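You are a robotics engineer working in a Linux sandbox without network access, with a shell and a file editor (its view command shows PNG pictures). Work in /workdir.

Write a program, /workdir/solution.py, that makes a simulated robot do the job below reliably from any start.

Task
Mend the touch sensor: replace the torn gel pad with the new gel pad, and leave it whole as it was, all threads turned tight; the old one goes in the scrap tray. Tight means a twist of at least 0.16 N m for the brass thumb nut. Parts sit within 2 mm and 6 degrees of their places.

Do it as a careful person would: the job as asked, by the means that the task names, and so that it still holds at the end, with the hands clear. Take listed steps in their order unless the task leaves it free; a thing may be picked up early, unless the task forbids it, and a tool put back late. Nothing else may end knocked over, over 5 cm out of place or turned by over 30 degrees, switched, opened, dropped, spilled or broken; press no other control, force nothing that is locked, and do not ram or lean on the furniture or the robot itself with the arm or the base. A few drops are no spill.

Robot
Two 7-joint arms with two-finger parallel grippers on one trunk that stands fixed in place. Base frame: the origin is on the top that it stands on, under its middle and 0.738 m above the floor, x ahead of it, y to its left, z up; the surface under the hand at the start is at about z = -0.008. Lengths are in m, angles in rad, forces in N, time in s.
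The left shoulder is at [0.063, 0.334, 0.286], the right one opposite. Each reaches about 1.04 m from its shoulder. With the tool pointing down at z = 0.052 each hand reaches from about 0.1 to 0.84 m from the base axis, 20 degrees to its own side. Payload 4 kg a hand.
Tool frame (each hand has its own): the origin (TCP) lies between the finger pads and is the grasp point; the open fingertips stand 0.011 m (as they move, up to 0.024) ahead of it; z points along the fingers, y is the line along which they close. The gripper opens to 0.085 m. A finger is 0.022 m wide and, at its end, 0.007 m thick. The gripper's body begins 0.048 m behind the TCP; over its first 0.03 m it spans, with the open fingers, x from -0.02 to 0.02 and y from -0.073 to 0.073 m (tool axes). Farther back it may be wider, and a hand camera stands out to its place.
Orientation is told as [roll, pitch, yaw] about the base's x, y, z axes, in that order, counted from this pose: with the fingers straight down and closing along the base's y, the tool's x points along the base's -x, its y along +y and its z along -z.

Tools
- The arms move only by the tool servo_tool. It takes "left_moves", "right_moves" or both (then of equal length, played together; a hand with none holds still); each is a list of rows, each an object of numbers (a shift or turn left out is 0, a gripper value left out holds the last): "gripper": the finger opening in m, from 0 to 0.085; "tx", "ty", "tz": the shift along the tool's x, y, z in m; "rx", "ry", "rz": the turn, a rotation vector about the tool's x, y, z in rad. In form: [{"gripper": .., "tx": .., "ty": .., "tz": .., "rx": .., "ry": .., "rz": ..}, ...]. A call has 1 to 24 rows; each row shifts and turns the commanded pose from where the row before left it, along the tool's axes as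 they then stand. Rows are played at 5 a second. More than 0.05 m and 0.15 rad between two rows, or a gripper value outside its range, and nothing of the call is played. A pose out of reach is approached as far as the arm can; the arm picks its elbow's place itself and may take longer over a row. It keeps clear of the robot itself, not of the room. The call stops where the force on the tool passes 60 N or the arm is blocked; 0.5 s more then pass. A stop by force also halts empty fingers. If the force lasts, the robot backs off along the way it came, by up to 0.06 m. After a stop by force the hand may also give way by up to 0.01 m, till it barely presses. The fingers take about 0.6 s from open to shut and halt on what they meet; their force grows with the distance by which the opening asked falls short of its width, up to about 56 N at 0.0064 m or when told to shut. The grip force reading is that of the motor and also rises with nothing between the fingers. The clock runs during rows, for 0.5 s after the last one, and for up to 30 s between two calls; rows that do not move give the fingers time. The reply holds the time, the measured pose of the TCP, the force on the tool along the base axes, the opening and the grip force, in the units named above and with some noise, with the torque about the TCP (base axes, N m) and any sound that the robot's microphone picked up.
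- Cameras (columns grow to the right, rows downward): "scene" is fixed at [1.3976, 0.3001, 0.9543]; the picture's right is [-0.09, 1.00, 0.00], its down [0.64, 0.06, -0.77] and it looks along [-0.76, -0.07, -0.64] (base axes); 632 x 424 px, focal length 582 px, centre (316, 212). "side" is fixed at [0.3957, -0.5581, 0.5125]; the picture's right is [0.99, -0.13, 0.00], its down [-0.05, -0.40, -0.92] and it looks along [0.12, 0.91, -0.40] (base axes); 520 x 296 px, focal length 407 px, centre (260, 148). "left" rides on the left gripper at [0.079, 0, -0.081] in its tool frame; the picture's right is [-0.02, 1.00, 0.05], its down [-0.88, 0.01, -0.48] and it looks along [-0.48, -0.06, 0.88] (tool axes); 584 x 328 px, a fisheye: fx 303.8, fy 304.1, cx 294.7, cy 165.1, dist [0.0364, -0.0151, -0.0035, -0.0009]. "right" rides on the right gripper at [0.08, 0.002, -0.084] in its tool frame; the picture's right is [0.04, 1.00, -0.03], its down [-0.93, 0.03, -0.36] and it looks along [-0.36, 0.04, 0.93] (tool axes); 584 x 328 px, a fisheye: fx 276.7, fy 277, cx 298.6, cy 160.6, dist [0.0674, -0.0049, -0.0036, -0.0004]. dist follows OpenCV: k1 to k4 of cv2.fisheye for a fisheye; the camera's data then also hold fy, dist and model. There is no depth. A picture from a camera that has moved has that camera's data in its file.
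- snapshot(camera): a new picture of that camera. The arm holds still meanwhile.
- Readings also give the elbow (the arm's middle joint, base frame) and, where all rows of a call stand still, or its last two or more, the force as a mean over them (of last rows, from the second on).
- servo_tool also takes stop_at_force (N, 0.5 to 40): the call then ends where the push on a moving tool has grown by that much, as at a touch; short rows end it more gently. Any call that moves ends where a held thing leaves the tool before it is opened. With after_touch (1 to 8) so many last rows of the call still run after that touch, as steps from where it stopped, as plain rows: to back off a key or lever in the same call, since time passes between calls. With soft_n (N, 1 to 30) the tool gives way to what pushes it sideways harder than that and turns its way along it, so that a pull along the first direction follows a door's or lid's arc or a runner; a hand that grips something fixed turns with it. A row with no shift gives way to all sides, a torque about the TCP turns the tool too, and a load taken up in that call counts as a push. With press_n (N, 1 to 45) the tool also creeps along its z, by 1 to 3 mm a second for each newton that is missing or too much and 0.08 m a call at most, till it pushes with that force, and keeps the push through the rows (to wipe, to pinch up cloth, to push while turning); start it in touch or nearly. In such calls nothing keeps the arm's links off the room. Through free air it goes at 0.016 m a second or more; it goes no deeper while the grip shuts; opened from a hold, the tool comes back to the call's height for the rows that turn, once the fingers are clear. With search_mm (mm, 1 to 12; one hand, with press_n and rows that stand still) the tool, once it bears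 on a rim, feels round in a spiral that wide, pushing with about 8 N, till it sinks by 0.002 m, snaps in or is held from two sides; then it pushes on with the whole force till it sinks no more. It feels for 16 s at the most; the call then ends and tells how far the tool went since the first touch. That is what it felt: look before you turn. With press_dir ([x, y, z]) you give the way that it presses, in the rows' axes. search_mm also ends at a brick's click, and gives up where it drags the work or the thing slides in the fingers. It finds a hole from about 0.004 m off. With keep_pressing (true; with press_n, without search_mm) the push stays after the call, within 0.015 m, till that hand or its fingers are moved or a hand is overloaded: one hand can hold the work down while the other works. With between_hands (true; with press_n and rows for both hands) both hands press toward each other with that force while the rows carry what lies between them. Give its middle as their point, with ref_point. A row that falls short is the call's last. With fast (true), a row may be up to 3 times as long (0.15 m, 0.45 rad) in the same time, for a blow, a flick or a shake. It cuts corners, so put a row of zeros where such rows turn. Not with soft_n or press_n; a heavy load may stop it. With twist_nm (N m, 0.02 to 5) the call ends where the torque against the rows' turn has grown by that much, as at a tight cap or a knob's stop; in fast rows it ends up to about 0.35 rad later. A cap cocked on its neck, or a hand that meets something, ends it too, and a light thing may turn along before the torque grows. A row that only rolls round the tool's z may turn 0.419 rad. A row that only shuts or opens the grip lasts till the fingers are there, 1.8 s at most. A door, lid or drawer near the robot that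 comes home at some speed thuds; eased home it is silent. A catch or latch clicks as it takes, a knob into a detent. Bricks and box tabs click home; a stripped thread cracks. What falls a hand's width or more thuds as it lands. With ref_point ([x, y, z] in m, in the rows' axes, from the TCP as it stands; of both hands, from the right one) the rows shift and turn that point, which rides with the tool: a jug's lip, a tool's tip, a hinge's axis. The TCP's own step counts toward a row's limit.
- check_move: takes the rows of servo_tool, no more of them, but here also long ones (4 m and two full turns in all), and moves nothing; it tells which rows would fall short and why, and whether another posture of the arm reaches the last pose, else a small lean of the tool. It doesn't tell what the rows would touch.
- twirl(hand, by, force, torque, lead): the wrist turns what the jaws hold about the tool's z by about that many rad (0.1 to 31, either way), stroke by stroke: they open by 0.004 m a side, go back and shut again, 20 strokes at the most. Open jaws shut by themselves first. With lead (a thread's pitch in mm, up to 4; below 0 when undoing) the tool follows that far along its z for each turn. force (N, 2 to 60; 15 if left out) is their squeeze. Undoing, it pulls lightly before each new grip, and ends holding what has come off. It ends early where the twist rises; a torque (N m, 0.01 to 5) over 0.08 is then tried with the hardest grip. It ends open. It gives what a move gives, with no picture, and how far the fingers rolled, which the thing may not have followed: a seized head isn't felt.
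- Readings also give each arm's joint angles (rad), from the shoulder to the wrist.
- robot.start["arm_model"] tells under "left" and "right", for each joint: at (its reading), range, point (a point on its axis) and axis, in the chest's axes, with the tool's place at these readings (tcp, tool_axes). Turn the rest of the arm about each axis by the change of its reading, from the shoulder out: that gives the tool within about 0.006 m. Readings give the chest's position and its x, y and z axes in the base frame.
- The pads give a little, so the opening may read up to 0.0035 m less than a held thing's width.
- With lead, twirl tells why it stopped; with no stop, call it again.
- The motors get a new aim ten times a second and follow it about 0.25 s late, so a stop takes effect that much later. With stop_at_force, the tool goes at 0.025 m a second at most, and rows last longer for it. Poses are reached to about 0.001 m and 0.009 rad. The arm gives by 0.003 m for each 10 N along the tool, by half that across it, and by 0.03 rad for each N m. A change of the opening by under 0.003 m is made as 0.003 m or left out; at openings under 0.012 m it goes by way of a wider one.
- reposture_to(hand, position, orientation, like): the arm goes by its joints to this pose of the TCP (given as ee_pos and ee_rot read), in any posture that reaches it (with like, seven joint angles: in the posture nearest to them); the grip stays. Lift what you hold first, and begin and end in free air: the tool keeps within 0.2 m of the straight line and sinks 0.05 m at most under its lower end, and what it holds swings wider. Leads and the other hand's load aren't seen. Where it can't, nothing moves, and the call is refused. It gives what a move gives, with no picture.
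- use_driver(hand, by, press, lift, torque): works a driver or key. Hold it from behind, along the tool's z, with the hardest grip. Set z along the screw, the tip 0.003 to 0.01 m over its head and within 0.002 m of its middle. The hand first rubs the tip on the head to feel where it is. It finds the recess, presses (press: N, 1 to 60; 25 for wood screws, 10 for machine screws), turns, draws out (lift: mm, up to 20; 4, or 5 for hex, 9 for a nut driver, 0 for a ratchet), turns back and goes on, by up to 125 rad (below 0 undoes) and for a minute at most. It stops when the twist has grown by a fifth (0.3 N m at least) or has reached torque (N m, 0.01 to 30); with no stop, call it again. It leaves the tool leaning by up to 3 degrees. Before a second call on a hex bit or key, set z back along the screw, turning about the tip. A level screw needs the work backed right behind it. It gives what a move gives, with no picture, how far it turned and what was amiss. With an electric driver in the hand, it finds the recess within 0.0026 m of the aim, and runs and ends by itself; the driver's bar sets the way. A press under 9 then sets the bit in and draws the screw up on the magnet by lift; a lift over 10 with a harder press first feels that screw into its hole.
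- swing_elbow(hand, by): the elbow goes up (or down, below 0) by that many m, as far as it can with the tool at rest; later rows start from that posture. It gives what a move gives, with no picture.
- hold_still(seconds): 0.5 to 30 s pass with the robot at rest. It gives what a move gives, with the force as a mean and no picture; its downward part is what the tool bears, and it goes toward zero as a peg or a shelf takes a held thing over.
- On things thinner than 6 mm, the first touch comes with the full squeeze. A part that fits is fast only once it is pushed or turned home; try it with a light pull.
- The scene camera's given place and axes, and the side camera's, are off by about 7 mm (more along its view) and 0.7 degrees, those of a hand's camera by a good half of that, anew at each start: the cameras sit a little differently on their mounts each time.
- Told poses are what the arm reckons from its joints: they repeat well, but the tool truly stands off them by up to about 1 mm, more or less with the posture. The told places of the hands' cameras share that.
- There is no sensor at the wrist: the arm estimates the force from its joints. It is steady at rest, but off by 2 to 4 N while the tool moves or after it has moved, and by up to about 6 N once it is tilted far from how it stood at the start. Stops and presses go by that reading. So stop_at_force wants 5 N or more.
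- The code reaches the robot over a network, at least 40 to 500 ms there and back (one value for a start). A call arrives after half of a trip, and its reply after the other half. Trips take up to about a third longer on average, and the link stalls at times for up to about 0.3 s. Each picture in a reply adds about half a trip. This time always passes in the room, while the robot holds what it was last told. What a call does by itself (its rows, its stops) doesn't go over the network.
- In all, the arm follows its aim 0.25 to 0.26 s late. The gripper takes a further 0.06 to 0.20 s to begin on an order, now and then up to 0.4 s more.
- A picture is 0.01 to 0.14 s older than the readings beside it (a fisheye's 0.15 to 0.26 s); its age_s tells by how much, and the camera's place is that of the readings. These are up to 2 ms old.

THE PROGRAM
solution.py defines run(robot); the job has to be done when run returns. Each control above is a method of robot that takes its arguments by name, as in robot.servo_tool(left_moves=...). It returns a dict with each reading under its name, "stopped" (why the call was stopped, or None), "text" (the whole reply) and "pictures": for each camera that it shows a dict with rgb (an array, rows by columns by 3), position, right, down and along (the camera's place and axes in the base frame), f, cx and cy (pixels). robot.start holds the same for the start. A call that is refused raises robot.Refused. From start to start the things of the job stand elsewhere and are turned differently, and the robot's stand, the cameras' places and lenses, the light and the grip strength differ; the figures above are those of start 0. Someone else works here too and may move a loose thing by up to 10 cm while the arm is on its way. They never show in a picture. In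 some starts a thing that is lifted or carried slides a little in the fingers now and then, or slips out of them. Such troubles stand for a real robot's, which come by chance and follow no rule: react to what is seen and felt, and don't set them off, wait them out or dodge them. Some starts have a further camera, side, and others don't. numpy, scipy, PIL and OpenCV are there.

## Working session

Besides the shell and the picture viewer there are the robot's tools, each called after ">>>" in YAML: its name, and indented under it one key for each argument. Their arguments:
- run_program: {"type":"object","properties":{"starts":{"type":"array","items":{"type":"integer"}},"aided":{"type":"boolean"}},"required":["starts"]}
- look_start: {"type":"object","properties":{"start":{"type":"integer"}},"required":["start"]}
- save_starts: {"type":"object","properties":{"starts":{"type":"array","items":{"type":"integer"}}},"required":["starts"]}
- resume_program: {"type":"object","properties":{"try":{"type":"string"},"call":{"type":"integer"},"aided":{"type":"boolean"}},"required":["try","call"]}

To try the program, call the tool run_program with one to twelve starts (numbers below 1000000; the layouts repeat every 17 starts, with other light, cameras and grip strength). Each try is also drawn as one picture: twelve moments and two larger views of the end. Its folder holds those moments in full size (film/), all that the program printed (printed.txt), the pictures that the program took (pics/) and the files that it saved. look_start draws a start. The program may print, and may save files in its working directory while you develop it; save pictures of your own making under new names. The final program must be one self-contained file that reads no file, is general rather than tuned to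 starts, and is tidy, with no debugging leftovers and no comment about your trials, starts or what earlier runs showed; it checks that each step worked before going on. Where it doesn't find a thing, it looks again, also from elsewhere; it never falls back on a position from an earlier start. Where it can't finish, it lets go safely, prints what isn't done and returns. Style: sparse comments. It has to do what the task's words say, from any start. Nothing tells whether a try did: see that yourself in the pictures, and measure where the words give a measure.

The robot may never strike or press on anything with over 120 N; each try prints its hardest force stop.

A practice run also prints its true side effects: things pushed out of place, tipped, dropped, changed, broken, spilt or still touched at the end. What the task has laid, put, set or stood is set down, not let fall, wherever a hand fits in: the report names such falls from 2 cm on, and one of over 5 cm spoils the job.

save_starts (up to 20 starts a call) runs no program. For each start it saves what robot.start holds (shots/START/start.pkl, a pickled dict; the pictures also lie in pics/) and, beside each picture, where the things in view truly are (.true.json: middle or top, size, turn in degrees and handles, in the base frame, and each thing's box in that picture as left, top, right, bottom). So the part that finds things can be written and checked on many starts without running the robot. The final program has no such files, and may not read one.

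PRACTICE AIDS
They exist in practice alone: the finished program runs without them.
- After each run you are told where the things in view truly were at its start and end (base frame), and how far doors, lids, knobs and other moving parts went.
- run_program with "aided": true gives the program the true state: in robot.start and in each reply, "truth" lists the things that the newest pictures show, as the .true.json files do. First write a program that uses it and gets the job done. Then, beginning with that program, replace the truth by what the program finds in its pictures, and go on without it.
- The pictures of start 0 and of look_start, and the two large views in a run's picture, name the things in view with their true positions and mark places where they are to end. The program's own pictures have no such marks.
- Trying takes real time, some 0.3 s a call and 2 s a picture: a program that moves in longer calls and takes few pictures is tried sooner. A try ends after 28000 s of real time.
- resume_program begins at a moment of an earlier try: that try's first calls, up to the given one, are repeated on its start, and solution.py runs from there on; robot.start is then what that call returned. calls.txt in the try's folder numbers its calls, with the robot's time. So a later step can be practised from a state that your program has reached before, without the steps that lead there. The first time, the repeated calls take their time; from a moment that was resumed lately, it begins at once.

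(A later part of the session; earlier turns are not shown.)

View /tmp/a.png

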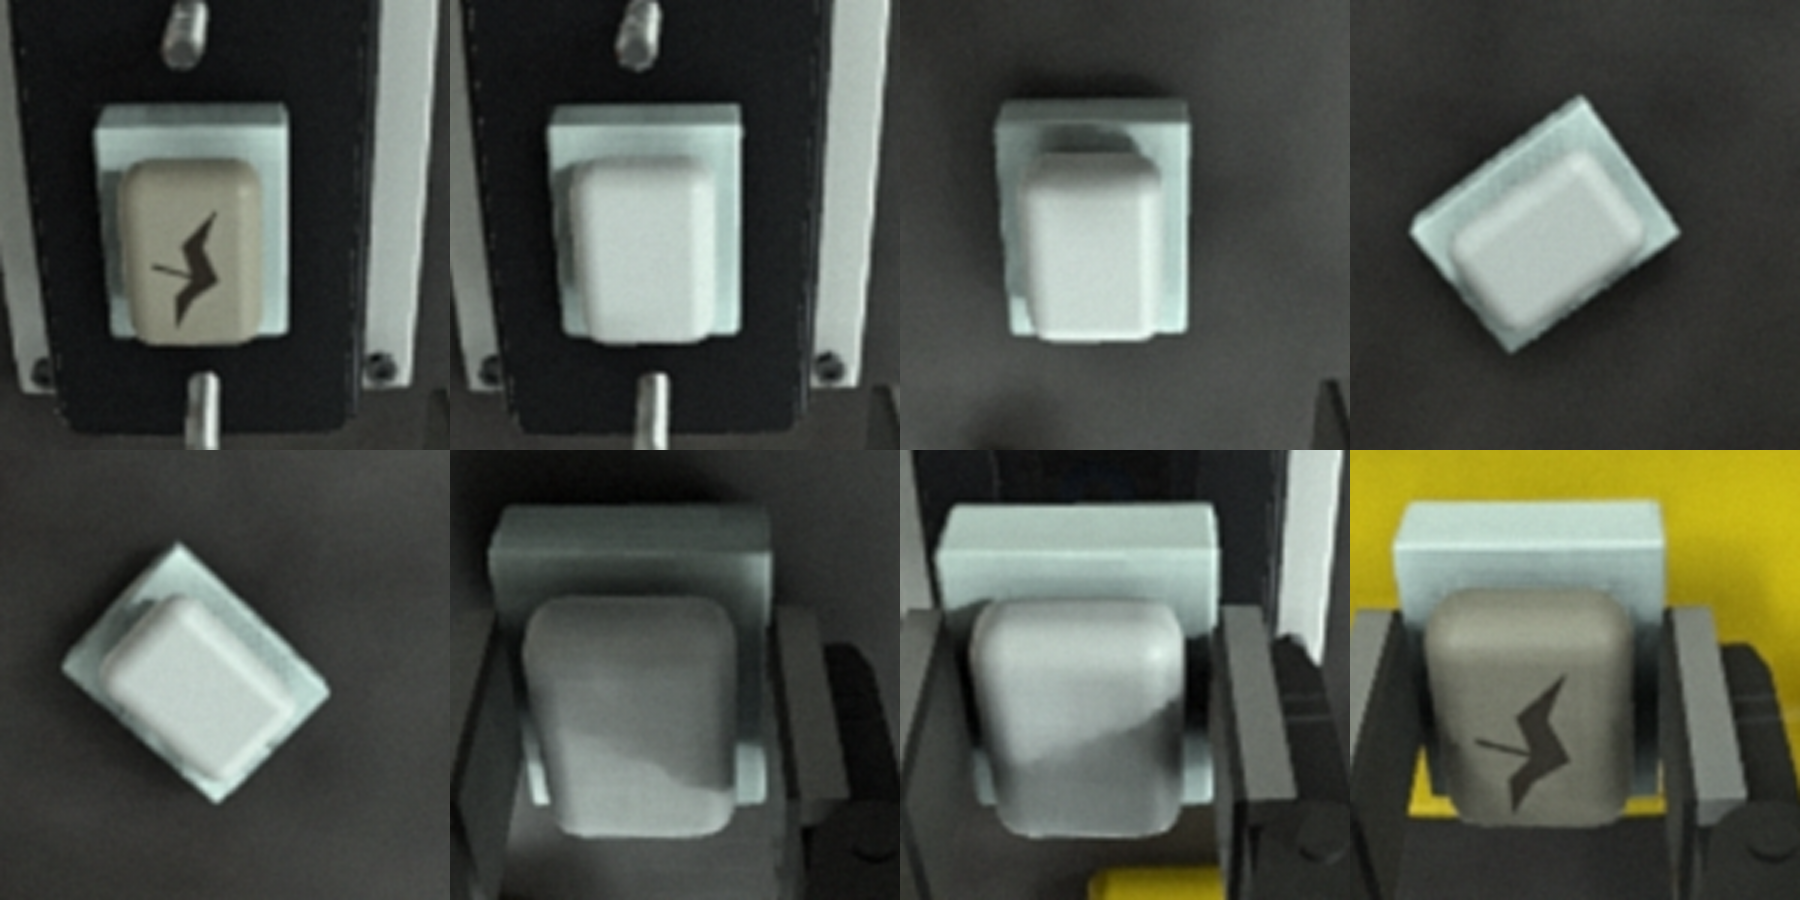

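```bash
cd /workdir; wc -l src/*.py dev/*.py; cat src/a_geom.py src/b_view.py src/c_shapes.py
```

```text
  140 src/a_geom.py
   72 src/b_view.py
   86 src/c_shapes.py
   98 src/d_fit.py
  176 src/e_find.py
  169 src/f_arm.py
  306 src/g_bench.py
  290 src/h_job.py
    9 dev/build.py
    8 dev/calls.py
    7 dev/ed.py
   40 dev/m1.py
   41 dev/m2.py
   32 dev/m3.py
    8 dev/mont.py
   10 dev/only_survey.py
   25 dev/t1.py
   13 dev/t2.py
   11 dev/t3.py
   11 dev/t4.py
    7 dev/t5.py
   42 dev/tail.py
   77 dev/util.py
   35 dev/x1.py
   31 dev/x2.py
   26 dev/x3.py
   49 dev/x4.py
   36 dev/x5.py
   48 dev/xlib.py
 1903 total
"""Replace the gel pad of the touch sensor."""
import itertools

import cv2
import numpy as np
from scipy import ndimage
from scipy.spatial.transform import Rotation

MM = 0.001
UP = np.array([0.0, 0.0, 1.0])
FINGERS_DOWN = np.diag([-1.0, 1.0, -1.0, 1.0])


class Trouble(Exception):
    """A step went wrong, and may be tried again."""


class Lost(Exception):
    """The job cannot go on."""


# ---------------------------------------------------------------- geometry

def frame(position=(0, 0, 0), turn=(0, 0, 0)):
    T = np.eye(4)
    T[:3, :3] = Rotation.from_rotvec(turn).as_matrix()
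    T[:3, 3] = position
    return T


def level(position, yaw=0.0):
    return frame(position, (0, 0, yaw))


def tool(position, yaw, lean=0.0):
    """Fingers down, leaning about the line along which they close."""
    return level(position, yaw) @ frame(turn=(0, lean, 0)) @ FINGERS_DOWN


def between(A, B, share):
    T = A @ frame(turn=turn_of(inv(A) @ B) * share)
    T[:3, 3] += (B - A)[:3, 3] * share
    return T


def raised(T, dz):
    return frame((0, 0, dz)) @ T


def at_height(T, z):
    return raised(T, z - T[2, 3])


def inv(T):
    return np.linalg.inv(T)


def apply(T, points):
    return np.asarray(points) @ T[:3, :3].T + T[:3, 3]


def turn_of(T):
    return Rotation.from_matrix(T[:3, :3]).as_rotvec()


def yaw_of(T):
    """Heading, read off the y axis so that it holds for a pitched tool too."""
    return np.arctan2(-T[0, 1], T[1, 1])


def tilt_of(T):
    return np.arccos(np.clip(T[2, 2], -1, 1))


def lean_of(T):
    return np.arctan2(T[2, 0], -T[2, 2])


def wrap(angle, period=2 * np.pi):
    return (angle + period / 2) % period - period / 2


def norm(v):
    return np.linalg.norm(v, axis=-1)


def apart(A, B):
    return norm(A[:2, 3] - B[:2, 3])


def box(half_x, half_y, z0, z1, x=0.0, y=0.0):
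    return np.array([[x - half_x, y - half_y, z0], [x + half_x, y + half_y, z1]])


def corners(b):
    return np.array(list(itertools.product(*b.T)))


def lattice(b, step):
    axes = [np.linspace(lo, hi, int((hi - lo) / step) + 2) for lo, hi in b.T]
    return np.stack(np.meshgrid(*axes), -1).reshape(-1, 3)


def square_grid(centre, radius, cell):
    count = int(radius / cell)
    axis = np.arange(-count, count + 1) * cell
    return centre + np.stack(np.meshgrid(axis, axis, [0]), -1)[:, :, 0]


def grown(solids, margin):
    return [(T, b + np.outer([-1, 1], np.ones(3) * margin)) for T, b in solids]


def crossing(starts, ends, solid):
    """The fractions of their way at which lines enter and leave a (pose, box) solid."""
    back, b = inv(solid[0]), solid[1]
    start = apply(back, starts)
    way = apply(back, ends) - start
    way[np.abs(way) < 1e-9] = 1e-9
    t0, t1 = (b[0] - start) / way, (b[1] - start) / way
    return np.maximum(np.minimum(t0, t1).max(-1), 0), np.minimum(np.maximum(t0, t1).min(-1), 1)


def behind(points, eye, solids):
    hidden, length = np.zeros(points.shape[:-1], bool), norm(points - eye)
    for solid in solids:
        enter, leave = crossing(eye, points, solid)
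        hidden |= (leave - enter) * length > 0.3 * MM
    return hidden


def tops(points, solids):
    """The height of the highest solid over or under each point."""
    top, flat = np.full(points.shape[:-1], -1.0), points * [1, 1, 0]
    for solid in solids:
        enter, leave = crossing(flat + UP, flat - UP, solid)
        top = np.where(leave > enter, np.maximum(top, 1 - 2 * enter), top)
    return top


# ---------------------------------------------------------------- cameras

def tip_reach(gap):
    """How far the fingertips stand ahead of the TCP at this opening."""
    return 0.0112 + 0.05715 * (np.sqrt(1 - (gap / 0.1143 - 0.096) ** 2) - 0.7627)


def hand_boxes(gap):
    tip, half = tip_reach(gap), gap / 2
    boxes = [box(0.022, 0.066 + gap / 10, -0.08, -0.04)]
    for side in (-1, 1):
        boxes += [box(0.012, 0.005, tip - 0.012, tip, y=side * (half + 0.0045)),
                  box(0.013, 0.009, tip - 0.036, tip - 0.012, y=side * (half + 0.0085)),
                  box(0.02, 0.021, -0.04, tip - 0.036, y=side * (half + 0.019))]
    return boxes


class View:
    """A picture with its camera. A hand camera shares its arm's mount correction."""

    def __init__(self, picture, arm=None):
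        self.rgb = np.asarray(picture["rgb"], np.float32)
        self.told = frame(picture["position"])
        axes = np.column_stack([picture[k] for k in ("right", "down", "along")])
        self.told[:3, :3] = Rotation.from_matrix(axes).as_matrix()
        self.focal = np.array([picture["f"], picture.get("fy", picture["f"])])
        self.centre = np.array([picture["cx"], picture["cy"]])
        self.dist = picture["dist"] if picture.get("model") == "fisheye" else None
        self.fix = arm.fix if arm else np.eye(4)
        self.hand = [(arm.pose, b) for b in hand_boxes(arm.gap)] if arm else []

    @property
    def pose(self):
        return self.told @ self.fix

    @property
    def eye(self):
        return self.pose[:3, 3]

    def bend(self, angle):
        return angle * np.polyval([*self.dist[::-1], 1], angle ** 2)

    def project(self, points):
        p = apply(inv(self.pose), points)
        if self.dist is None:
            gain = 1 / np.maximum(p[..., 2], 1e-3)
        else:
            r = np.hypot(p[..., 0], p[..., 1]) + 1e-12
            gain = self.bend(np.minimum(np.arctan2(r, p[..., 2]), 1.4)) / r
        return p[..., :2] * gain[..., None] * self.focal + self.centre

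    def on_plane(self, pixel, z):
        xy = (np.asarray(pixel, float) - self.centre) / self.focal
        if self.dist is not None:
            angles = np.linspace(0, 1.4, 600)
            r = norm(xy)[..., None] + 1e-12
            xy = xy / r * np.tan(np.interp(r, self.bend(angles), angles))
        ray = np.concatenate([xy, np.ones_like(xy[..., :1])], -1) @ self.pose[:3, :3].T
        return self.eye + ray * (z - self.eye[2]) / np.minimum(ray[..., 2:], -1e-3)

    def covers(self, pixels, margin=2):
        size = np.array(self.rgb.shape[1::-1])
        return ((pixels >= margin) & (pixels <= size - 1 - margin)).all(-1)

    def sees(self, points, solids=()):
        return self.covers(self.project(points)) & ~behind(points, self.eye, [*solids, *self.hand])


def sample(image, pixels):
    return ndimage.map_coordinates(image, [pixels[..., 1], pixels[..., 0]], order=1, mode="nearest")


# ---------------------------------------------------------------- part models

def rectangle(half_x, half_y, z, corner=1.0, side=1, hole=False):
    """Edge samples in mm: place, outward normal, and +1 or -1 for an upper or lower rim."""
    rows = []
    for axis, sign in itertools.product((0, 1), (-1, 1)):
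        across, along = (half_x, half_y)[axis], (half_y, half_x)[axis] - corner - 1
        for t in np.linspace(-along, along, int(along / 1.8) + 2):
            place, normal = [t, t, z], [0, 0, 0]
            place[axis], normal[axis] = sign * across, -sign if hole else sign
            rows.append([*place, *normal, side])
    return rows


def circle(radius, z, x=0.0, y=0.0, side=1, hole=False):
    out = -1 if hole else 1
    angles = np.linspace(0, 2 * np.pi, 32 if radius > 6 else 12, endpoint=False)
    return [[x + radius * c, y + radius * s, z, out * c, out * s, 0, side]
            for c, s in zip(np.cos(angles), np.sin(angles))]


def mirrored(*places):
    return [[sx * x, sy * y, z] for x, y, z in places for sx in (-1, 1) for sy in (-1, 1)]


def windowed(colour, thickness, half_x, half_y, seat):
    return dict(
        colour=colour, size=(100, 52, thickness), width=52, tips=1.3, seat=seat,
        edges=rectangle(50, 26, thickness, 4) + rectangle(half_x, half_y, thickness, hole=True)
        + circle(3.5, thickness, 40, hole=True) + circle(3.5, thickness, -40, hole=True),
        face=mirrored((44, 16, thickness), (30, 18, thickness), (30, 6, thickness), (18, 22, thickness)),
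        boxes=[box(25 - half_x / 2, 26, 0, thickness, x=s * (25 + half_x / 2)) for s in (-1, 1)]
        + [box(half_x, 13 - half_y / 2, 0, thickness, y=s * (13 + half_y / 2)) for s in (-1, 1)])


# In mm at scale 1, from the middle of each part's foot. width: between the fingers;
# tips: height of the fingertips in the grip; seat: height of the foot in the whole sensor.
STUD_X, STUD_TOP = 40, 81
DRAWINGS = {
    "base": dict(
        colour="pale", size=(160, 110, 57),
        edges=sum((circle(4.15, 10.9, x, y) for x, y, _ in mirrored((71.2, 46.2, 0))), rectangle(80.2, 55.4, 7.9)),
        face=mirrored((72, 25, 8), (72, 8, 8), (50, 47, 8), (20, 47, 8)),
        boxes=[box(80, 55, 0, 8), box(59.4, 35.4, 8, 47), box(56, 32, 47, 57),
               box(3, 3, 57, STUD_TOP, STUD_X), box(3, 3, 57, STUD_TOP, -STUD_X)]),
    "hood": dict(
        colour="orange", size=(118.8, 70.8, 68), width=16, tips=50.5, seat=48,
        edges=rectangle(59.2, 35, 48) + rectangle(59.6, 35.4, 0.3, side=-1),
        face=mirrored((48, 24, 48), (48, 8, 48), (30, 26, 48)),
        boxes=[box(59.2, 35, 0, 48), box(25, 8, 48, 68)]),
    "nut": dict(
        colour="brass", size=(22, 22, 15), width=22, tips=2, seat=74,
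        edges=circle(10.85, 15) + 2 * circle(3.45, 15, hole=True),
        face=mirrored((7, 2.5, 15), (2.5, 7, 15)),
        boxes=[box(9.5, 5.5, 0, 15), box(5.5, 9.5, 0, 15)]),
    "plate": windowed("pale", 8, 18.5, 13.5, 66),
    "ring": windowed("green", 9, 22.8, 17.8, 57),
    "pad": dict(
        colour="pale", size=(44, 34, 24), width=34, tips=4.8, seat=53.5,
        edges=rectangle(22, 17, 11.7) + rectangle(22, 17, 0, side=-1),
        face=mirrored((12, 8, 24), (7, 8, 24), (2, 8, 24)),
        boxes=[box(22, 17, 0, 11.7), box(17.5, 12.5, 11.7, 24)]),
}


class Part:
    def __init__(self, name, kind, scale=1.0, pose=None):
        self.name, self.kind, self.pose = name, kind, pose
        self.colour = DRAWINGS[kind]["colour"]
        self.seat, self.strayed, self.tight = None, False, False
        self.resize(scale)

    def resize(self, scale):
        drawing, unit = DRAWINGS[self.kind], scale * MM
        edges = np.array(drawing["edges"], float)
        self.scale = scale
        self.points, self.normals, self.sides = edges[:, :3] * unit, edges[:, 3:6], edges[:, 6]
        self.tangents = np.cross(UP, self.normals)
        self.size, self.face, self.boxes, self.width, self.tips, self.seat_height = (
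            np.array(drawing.get(key, 0)) * unit for key in ("size", "face", "boxes", "width", "tips", "seat"))
        self.hull = np.vstack([corners(b) for b in self.boxes])

    def solids(self, pose=None):
        return [(self.pose if pose is None else pose, b) for b in self.boxes]
```

```bash
cd /workdir; cat src/d_fit.py src/e_find.py
```

```text
# ---------------------------------------------------------------- fitting the models to pictures

def colours_at(view, pixels):
    return np.stack([sample(view.rgb[..., c], pixels) for c in range(3)], -1)


def rim_seen(eye, part, pose):
    """The edge samples that the part itself does not hide."""
    points = apply(pose, part.points)
    to_eye = (eye - points) @ pose[:3, :3]
    wall, cap = (to_eye * part.normals).sum(1) > 0, to_eye[:, 2] * part.sides > 0
    return np.flatnonzero((wall | cap) & ~behind(points, eye, part.solids(pose)))


def outline(view, part, pose, others=()):
    """The edge samples that the view shows: their indices, pixels and normals."""
    index, R = rim_seen(view.eye, part, pose), pose[:3, :3]
    index = index[view.sees(apply(pose, part.points[index]), others)]
    points = apply(pose, part.points[index])
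    pixels = view.project(points)
    along = view.project(points + part.tangents[index] @ R.T * 0.2 * MM) - pixels
    normals = np.column_stack([-along[:, 1], along[:, 0]]) / (norm(along)[:, None] + 1e-9)
    return index, pixels, normals


def match_edges(view, part, pose, reach, others=()):
    """For each visible sample, the colour step across it that lies within reach (in pixels)."""
    index, pixels, normals = outline(view, part, pose, others)
    steps = np.arange(-reach - 1.5, reach + 1.51, 0.5)
    along = normals[:, ::-1] * [1, -1]
    line = pixels[:, None] + steps[:, None] * normals[:, None]
    profile = np.mean([colours_at(view, line + k * along[:, None]) for k in (-1, 0, 1)], 0)
    slope = norm(profile[:, 2:] - profile[:, :-2])
    before, here, after = slope[:, :-2], slope[:, 1:-1], slope[:, 2:]
    steps = steps[2:-2]
    peaks = np.where((here >= before) & (here > after) & (here > 5), here / (here + 25), 0)
    best = (np.arange(len(index)), (peaks * np.exp(-(steps / reach) ** 2)).argmax(1))
    curve = np.minimum(before[best] - 2 * here[best] + after[best], -1e-6)
    offset = steps[best[1]] + np.clip(0.25 * (before[best] - after[best]) / curve, -0.5, 0.5)
    return index, pixels + offset[:, None] * normals, normals, peaks[best]


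FLAT, FREE = (0, 1, 5), (0, 1, 2, 3, 4, 5)
SCALE, MOUNT = (6,), (7, 8, 9, 10, 11, 12)


def fit(sights, pose, free=FLAT, reaches=(5, 3, 2, 2)):
    """Refine a pose on sights of (view, part, the part's place in that pose, other solids).

    SCALE and MOUNT among the free values also adjust the parts' size and the camera's mount.
    """
    free = list(free)
    spread = np.array([0.01] * 3 + [0.15] * 3 + [0.05] + [0.005] * 3 + [0.01] * 3)[free]
    fix, parts = sights[0][0].fix, {sight[1] for sight in sights}

    def placed(T, part, place):
        return T @ frame(np.array(place) * part.scale * MM)

    for reach in reaches:
        matches = [match_edges(v, p, placed(pose, p, place), reach, o) for v, p, place, o in sights]
        strength = np.concatenate([m[3] for m in matches])
        if np.count_nonzero(strength) < 8:
            break
        old_fix = fix.copy()

        def errors(x):
            fix[:] = old_fix @ frame(x[7:10], x[10:13])
            T = pose @ frame(x[:3], x[3:6]) @ np.diag([1 + x[6]] * 3 + [1])
            return np.concatenate([
                ((v.project(apply(placed(T, p, place), p.points[index])) - found) * normals).sum(1)
                for (v, p, place, _), (index, found, normals, _) in zip(sights, matches)])

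        x = np.zeros(13)
        error = errors(x)
        J = np.column_stack([(errors(1e-5 * np.eye(13)[k]) - error) / 1e-5 for k in free])
        for soft in (0.6, 0.4, 0.25, 0.25):
            weight = strength / (1 + ((error + J @ x[free]) / (soft * reach)) ** 2)
            x[free] = -np.linalg.solve((J.T * weight) @ J + np.diag(spread ** -2), (J.T * weight) @ error)
        errors(x)
        pose = pose @ frame(x[:3], x[3:6])
        if x[6]:
            for part in parts:
                part.resize(part.scale * (1 + x[6]))
    return pose


def fit_part(views, part, pose, others=(), **options):
    return fit([(view, part, (0, 0, 0), others) for view in views], pose, **options)


def agreement(view, part, pose, others=()):
    """The share of the part's outline that lies on edges of the picture."""
    index, found, _, strength = match_edges(view, part, pose, 2, others)
    off = norm(found - view.project(apply(pose, part.points[index])))
    good = np.clip(strength / 0.35, 0, 1) * np.clip(2 - off / 0.8, 0, 1)
    return good.sum() / max(len(index), 0.2 * len(part.points))


# ---------------------------------------------------------------- finding things

def coloured(rgb, colour):
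    hsv = cv2.cvtColor(np.float32(rgb).reshape(-1, 1, 3) / 255, cv2.COLOR_RGB2HSV)
    hue, saturation, value = np.moveaxis(hsv.reshape(np.shape(rgb)), -1, 0)
    if colour == "pale":
        return (saturation < 0.33) & (value > 0.28)
    low, high, least = {"orange": (10, 37, 0.55), "yellow": (39, 70, 0.55),
                        "green": (105, 178, 0.25), "brass": (25, 66, 0.3)}[colour]
    match = (hue > low) & (hue < high) & (saturation > least) & (value > 0.15)
    return match | (value > 0.93) if colour == "brass" else match


def blobs(view, colour):
    mask = coloured(cv2.GaussianBlur(view.rgb, (0, 0), 0.8), colour).astype(np.uint8)
    mask = cv2.morphologyEx(mask, cv2.MORPH_OPEN, np.ones((3, 3)))
    contours, _ = cv2.findContours(mask, cv2.RETR_EXTERNAL, cv2.CHAIN_APPROX_NONE)
    return sorted((c for c in contours if cv2.contourArea(c) > 100), key=cv2.contourArea, reverse=True)


def hood_places(views):
    """Rough places of orange things of the hood's size, the likeliest first."""
    found = []
    for view in views:
        for blob in blobs(view, "orange"):
            place = view.on_plane(blob[:, 0].mean(0), 0.075)
            area = cv2.contourArea(blob) * (norm(place - view.eye) / view.focal[0]) ** 2
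            if 0.003 < area < 0.018 and norm(place) < 1.0:
                around = place + lattice(box(0.015, 0.015, -0.01, 0.01), 0.01)
                votes = sum((coloured(colours_at(v, v.project(around)), "orange") & v.sees(around)).mean()
                            for v in views)
                found.append((votes * min(area, 0.007) ** 2, place))
    places = []
    for _, place in sorted(found, key=lambda item: -item[0]):
        if all(norm(place - other) > 0.07 for other in places):
            places.append(place)
    return places


def footprint(view, colour, foot, top, smallest, largest):
    """Pose and size of an upright coloured box that is wholly in view, or None."""
    for blob in blobs(view, colour):
        if not view.covers(blob[:, 0]).all():
            continue
        low, high = (cv2.convexHull(np.float32(view.on_plane(blob[:, 0], z)[:, :2] / MM)) for z in (foot, top))
        area, common = cv2.intersectConvexConvex(low, high)
        if area <= 0:
            continue
        centre, sides, degrees = cv2.minAreaRect(common)
        size = np.sort(sides)[::-1] * MM
        if (size > smallest).all() and (size < largest).all() and area > 0.85 * np.prod(sides):
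            yaw = np.radians(degrees + (90 if sides[0] < sides[1] else 0))
            return level((centre[0] * MM, centre[1] * MM, foot), yaw), size
    return None


def edge_field(view, grid, others):
    """Edge directions, as doubled angles, of the picture laid flat on the grid."""
    pixels = np.float32(view.project(grid))
    image = cv2.GaussianBlur(cv2.remap(view.rgb, pixels, None, cv2.INTER_LINEAR), (0, 0), 0.8)
    gradient = cv2.Sobel(image, -1, 1, 0) / 8 + 1j * cv2.Sobel(image, -1, 0, 1) / 8
    field = (gradient ** 2).sum(-1) / ((np.abs(gradient) ** 2).sum(-1) + 80)
    coarse = view.sees(grid[::3, ::3], others)
    seen = np.kron(coarse, np.ones((3, 3)))[:len(grid), :len(grid)] * view.covers(pixels, 4)
    return np.float32(field.real * seen), np.float32(field.imag * seen)


def search(view, part, guesses, radius, others=(), keep=12):
    """Slide each guessed pose sideways to where its outline meets the most edges."""
    centre = np.mean([apply(T, part.size * UP / 2) for T in guesses], 0)
    cell = max(1.1 * norm(centre - view.eye) / view.focal[0], part.size[0] / 55)
    shifts = int(radius / cell)
    grid = square_grid(centre, radius + 1.2 * norm(part.size), cell)
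    real, imaginary = edge_field(view, grid, others)
    span, found = 2 * shifts + 1, []
    for guess in guesses:
        points, R = apply(guess, part.points), guess[:3, :3]
        index = rim_seen(view.eye, part, guess)
        index = index[::max(1, len(index) // 36)]
        if len(index) < 12:
            continue
        flat, ahead = (view.eye + (p - view.eye) * (centre[2] - view.eye[2]) / (p[:, 2:] - view.eye[2])
                       for p in (points[index], points[index] + part.tangents[index] @ R.T * MM))
        angles = 2 * np.arctan2(*(ahead - flat).T[1::-1]) + np.pi
        cells = np.clip(np.round((flat - grid[0, 0]) / cell).astype(int) - shifts, 0, len(grid) - span)
        score = np.zeros((span, span), np.float32)
        for (j, i, _), angle in zip(cells, np.float32(angles)):
            score += real[i:i + span, j:j + span] * np.cos(angle)
            score += imaginary[i:i + span, j:j + span] * np.sin(angle)
        for _ in range(max(2, keep // len(guesses))):
            _, peak, _, (j, i) = cv2.minMaxLoc(score)
            found.append((peak / len(index), frame(((j - shifts) * cell, (i - shifts) * cell, 0)) @ guess))
            cv2.circle(score, (j, i), 8, -99, -1)
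    poses = []
    for _, pose in sorted(found, key=lambda item: -item[0]):
        if sum(apart(pose, other) < 0.01 for other in poses) < keep / 4 and looks_like(view, part, pose, others):
            poses.append(pose)
            if len(poses) == keep:
                break
    return poses


def looks_like(view, part, pose, others=()):
    points = apply(pose, part.face)
    points = points[view.sees(points, others)]
    return len(points) > 2 and coloured(colours_at(view, view.project(points)), part.colour).mean() > 0.65


def shows_tear(view, pad, pose):
    points = apply(pose, lattice(box(10, 5, 24, 24), 1) * pad.scale * MM)
    grey = colours_at(view, view.project(points)).mean(-1)
    return np.percentile(grey, 6) < 0.65 * np.percentile(grey, 70)


def tray_solids(pose, size):
    x, y = size / 2
    walls = [b for s in (-1, 1) for b in (box(0.003, y, 0, 0.025, x=s * (x - 0.003)),
                                          box(x, 0.003, 0, 0.025, y=s * (y - 0.003)))]
    return [(pose, b) for b in (box(x, y, -0.004, -0.001), *walls)]


def tray_shown(view, pose, size, others):
    points = apply(pose, lattice(box(*size / 2 - 0.01, 0, 0), 0.008))
    points = points[view.sees(points, others + grown(view.hand, 0.004))]
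    note("   tray shown", len(points), coloured(colours_at(view, view.project(points)), "yellow").mean())
    return len(points) > 10 and coloured(colours_at(view, view.project(points)), "yellow").mean() > 0.85


def plain(view):
    """Pixels without an edge or a strong colour."""
    smooth = cv2.GaussianBlur(view.rgb, (0, 0), 1.5)
    light = np.log(smooth.mean(-1) + 30)
    slope = np.hypot(cv2.Sobel(light, -1, 1, 0), cv2.Sobel(light, -1, 0, 1)) / 8
    return (slope < 0.03) & (np.ptp(smooth, axis=-1) < 0.3 * smooth.max(-1) + 12)


class Table:
    """Where the bare table top is, as far as it is seen around the sensor."""

    CELL = 0.005

    def __init__(self, views, sensor, solids):
        self.grid = square_grid(sensor[:3, 3], 0.6, self.CELL)
        solids = grown(solids, 0.008)
        near = norm(self.grid - sensor[:3, 3]) < 0.15
        votes = np.zeros(self.grid.shape[:2])
        for view in views:
            pixels = view.project(self.grid)
            seen = view.sees(self.grid, solids + grown(view.hand, 0.004))
            grey = sample(cv2.GaussianBlur(view.rgb.mean(-1), (0, 0), 1.5), pixels)
            usual = np.median(grey[seen & near])
            even = seen & (sample(cv2.erode(np.float32(plain(view)), np.ones((3, 3))), pixels) > 0.5)
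            patches, _ = ndimage.label(even & (grey < 2.2 * usual + 20))
            seeds = np.bincount(patches[near & (grey < 1.3 * usual)], minlength=1)
            bare = np.isin(patches, 1 + np.flatnonzero(seeds[1:] > 20))
            votes += bare * 2.0 - seen
        covered = np.all([behind(self.grid, v.eye, grown(solids, 0.012)) for v in views], 0)
        pieces, _ = ndimage.label(ndimage.binary_opening((votes > 0) | covered, iterations=2))
        self.mask = pieces == pieces[len(pieces) // 2, len(pieces) // 2]
        specks, _ = ndimage.label(~self.mask)
        self.mask |= np.bincount(specks.ravel())[specks] < 25
        self.inside = ndimage.distance_transform_edt(self.mask) * self.CELL
        self.outside = ndimage.distance_transform_edt(~self.mask) * self.CELL

    def read(self, layer, points):
        return sample(layer, (points - self.grid[0, 0]) / self.CELL)

    def hazard(self, points):
        """How high something may stand there: what is not bare table could rise like the leaflet."""
        depth = self.read(self.outside, points) - 0.004
        return np.where(depth > 0, np.minimum(1.6 * depth, TALLEST), -1)


TALLEST = 0.29
```

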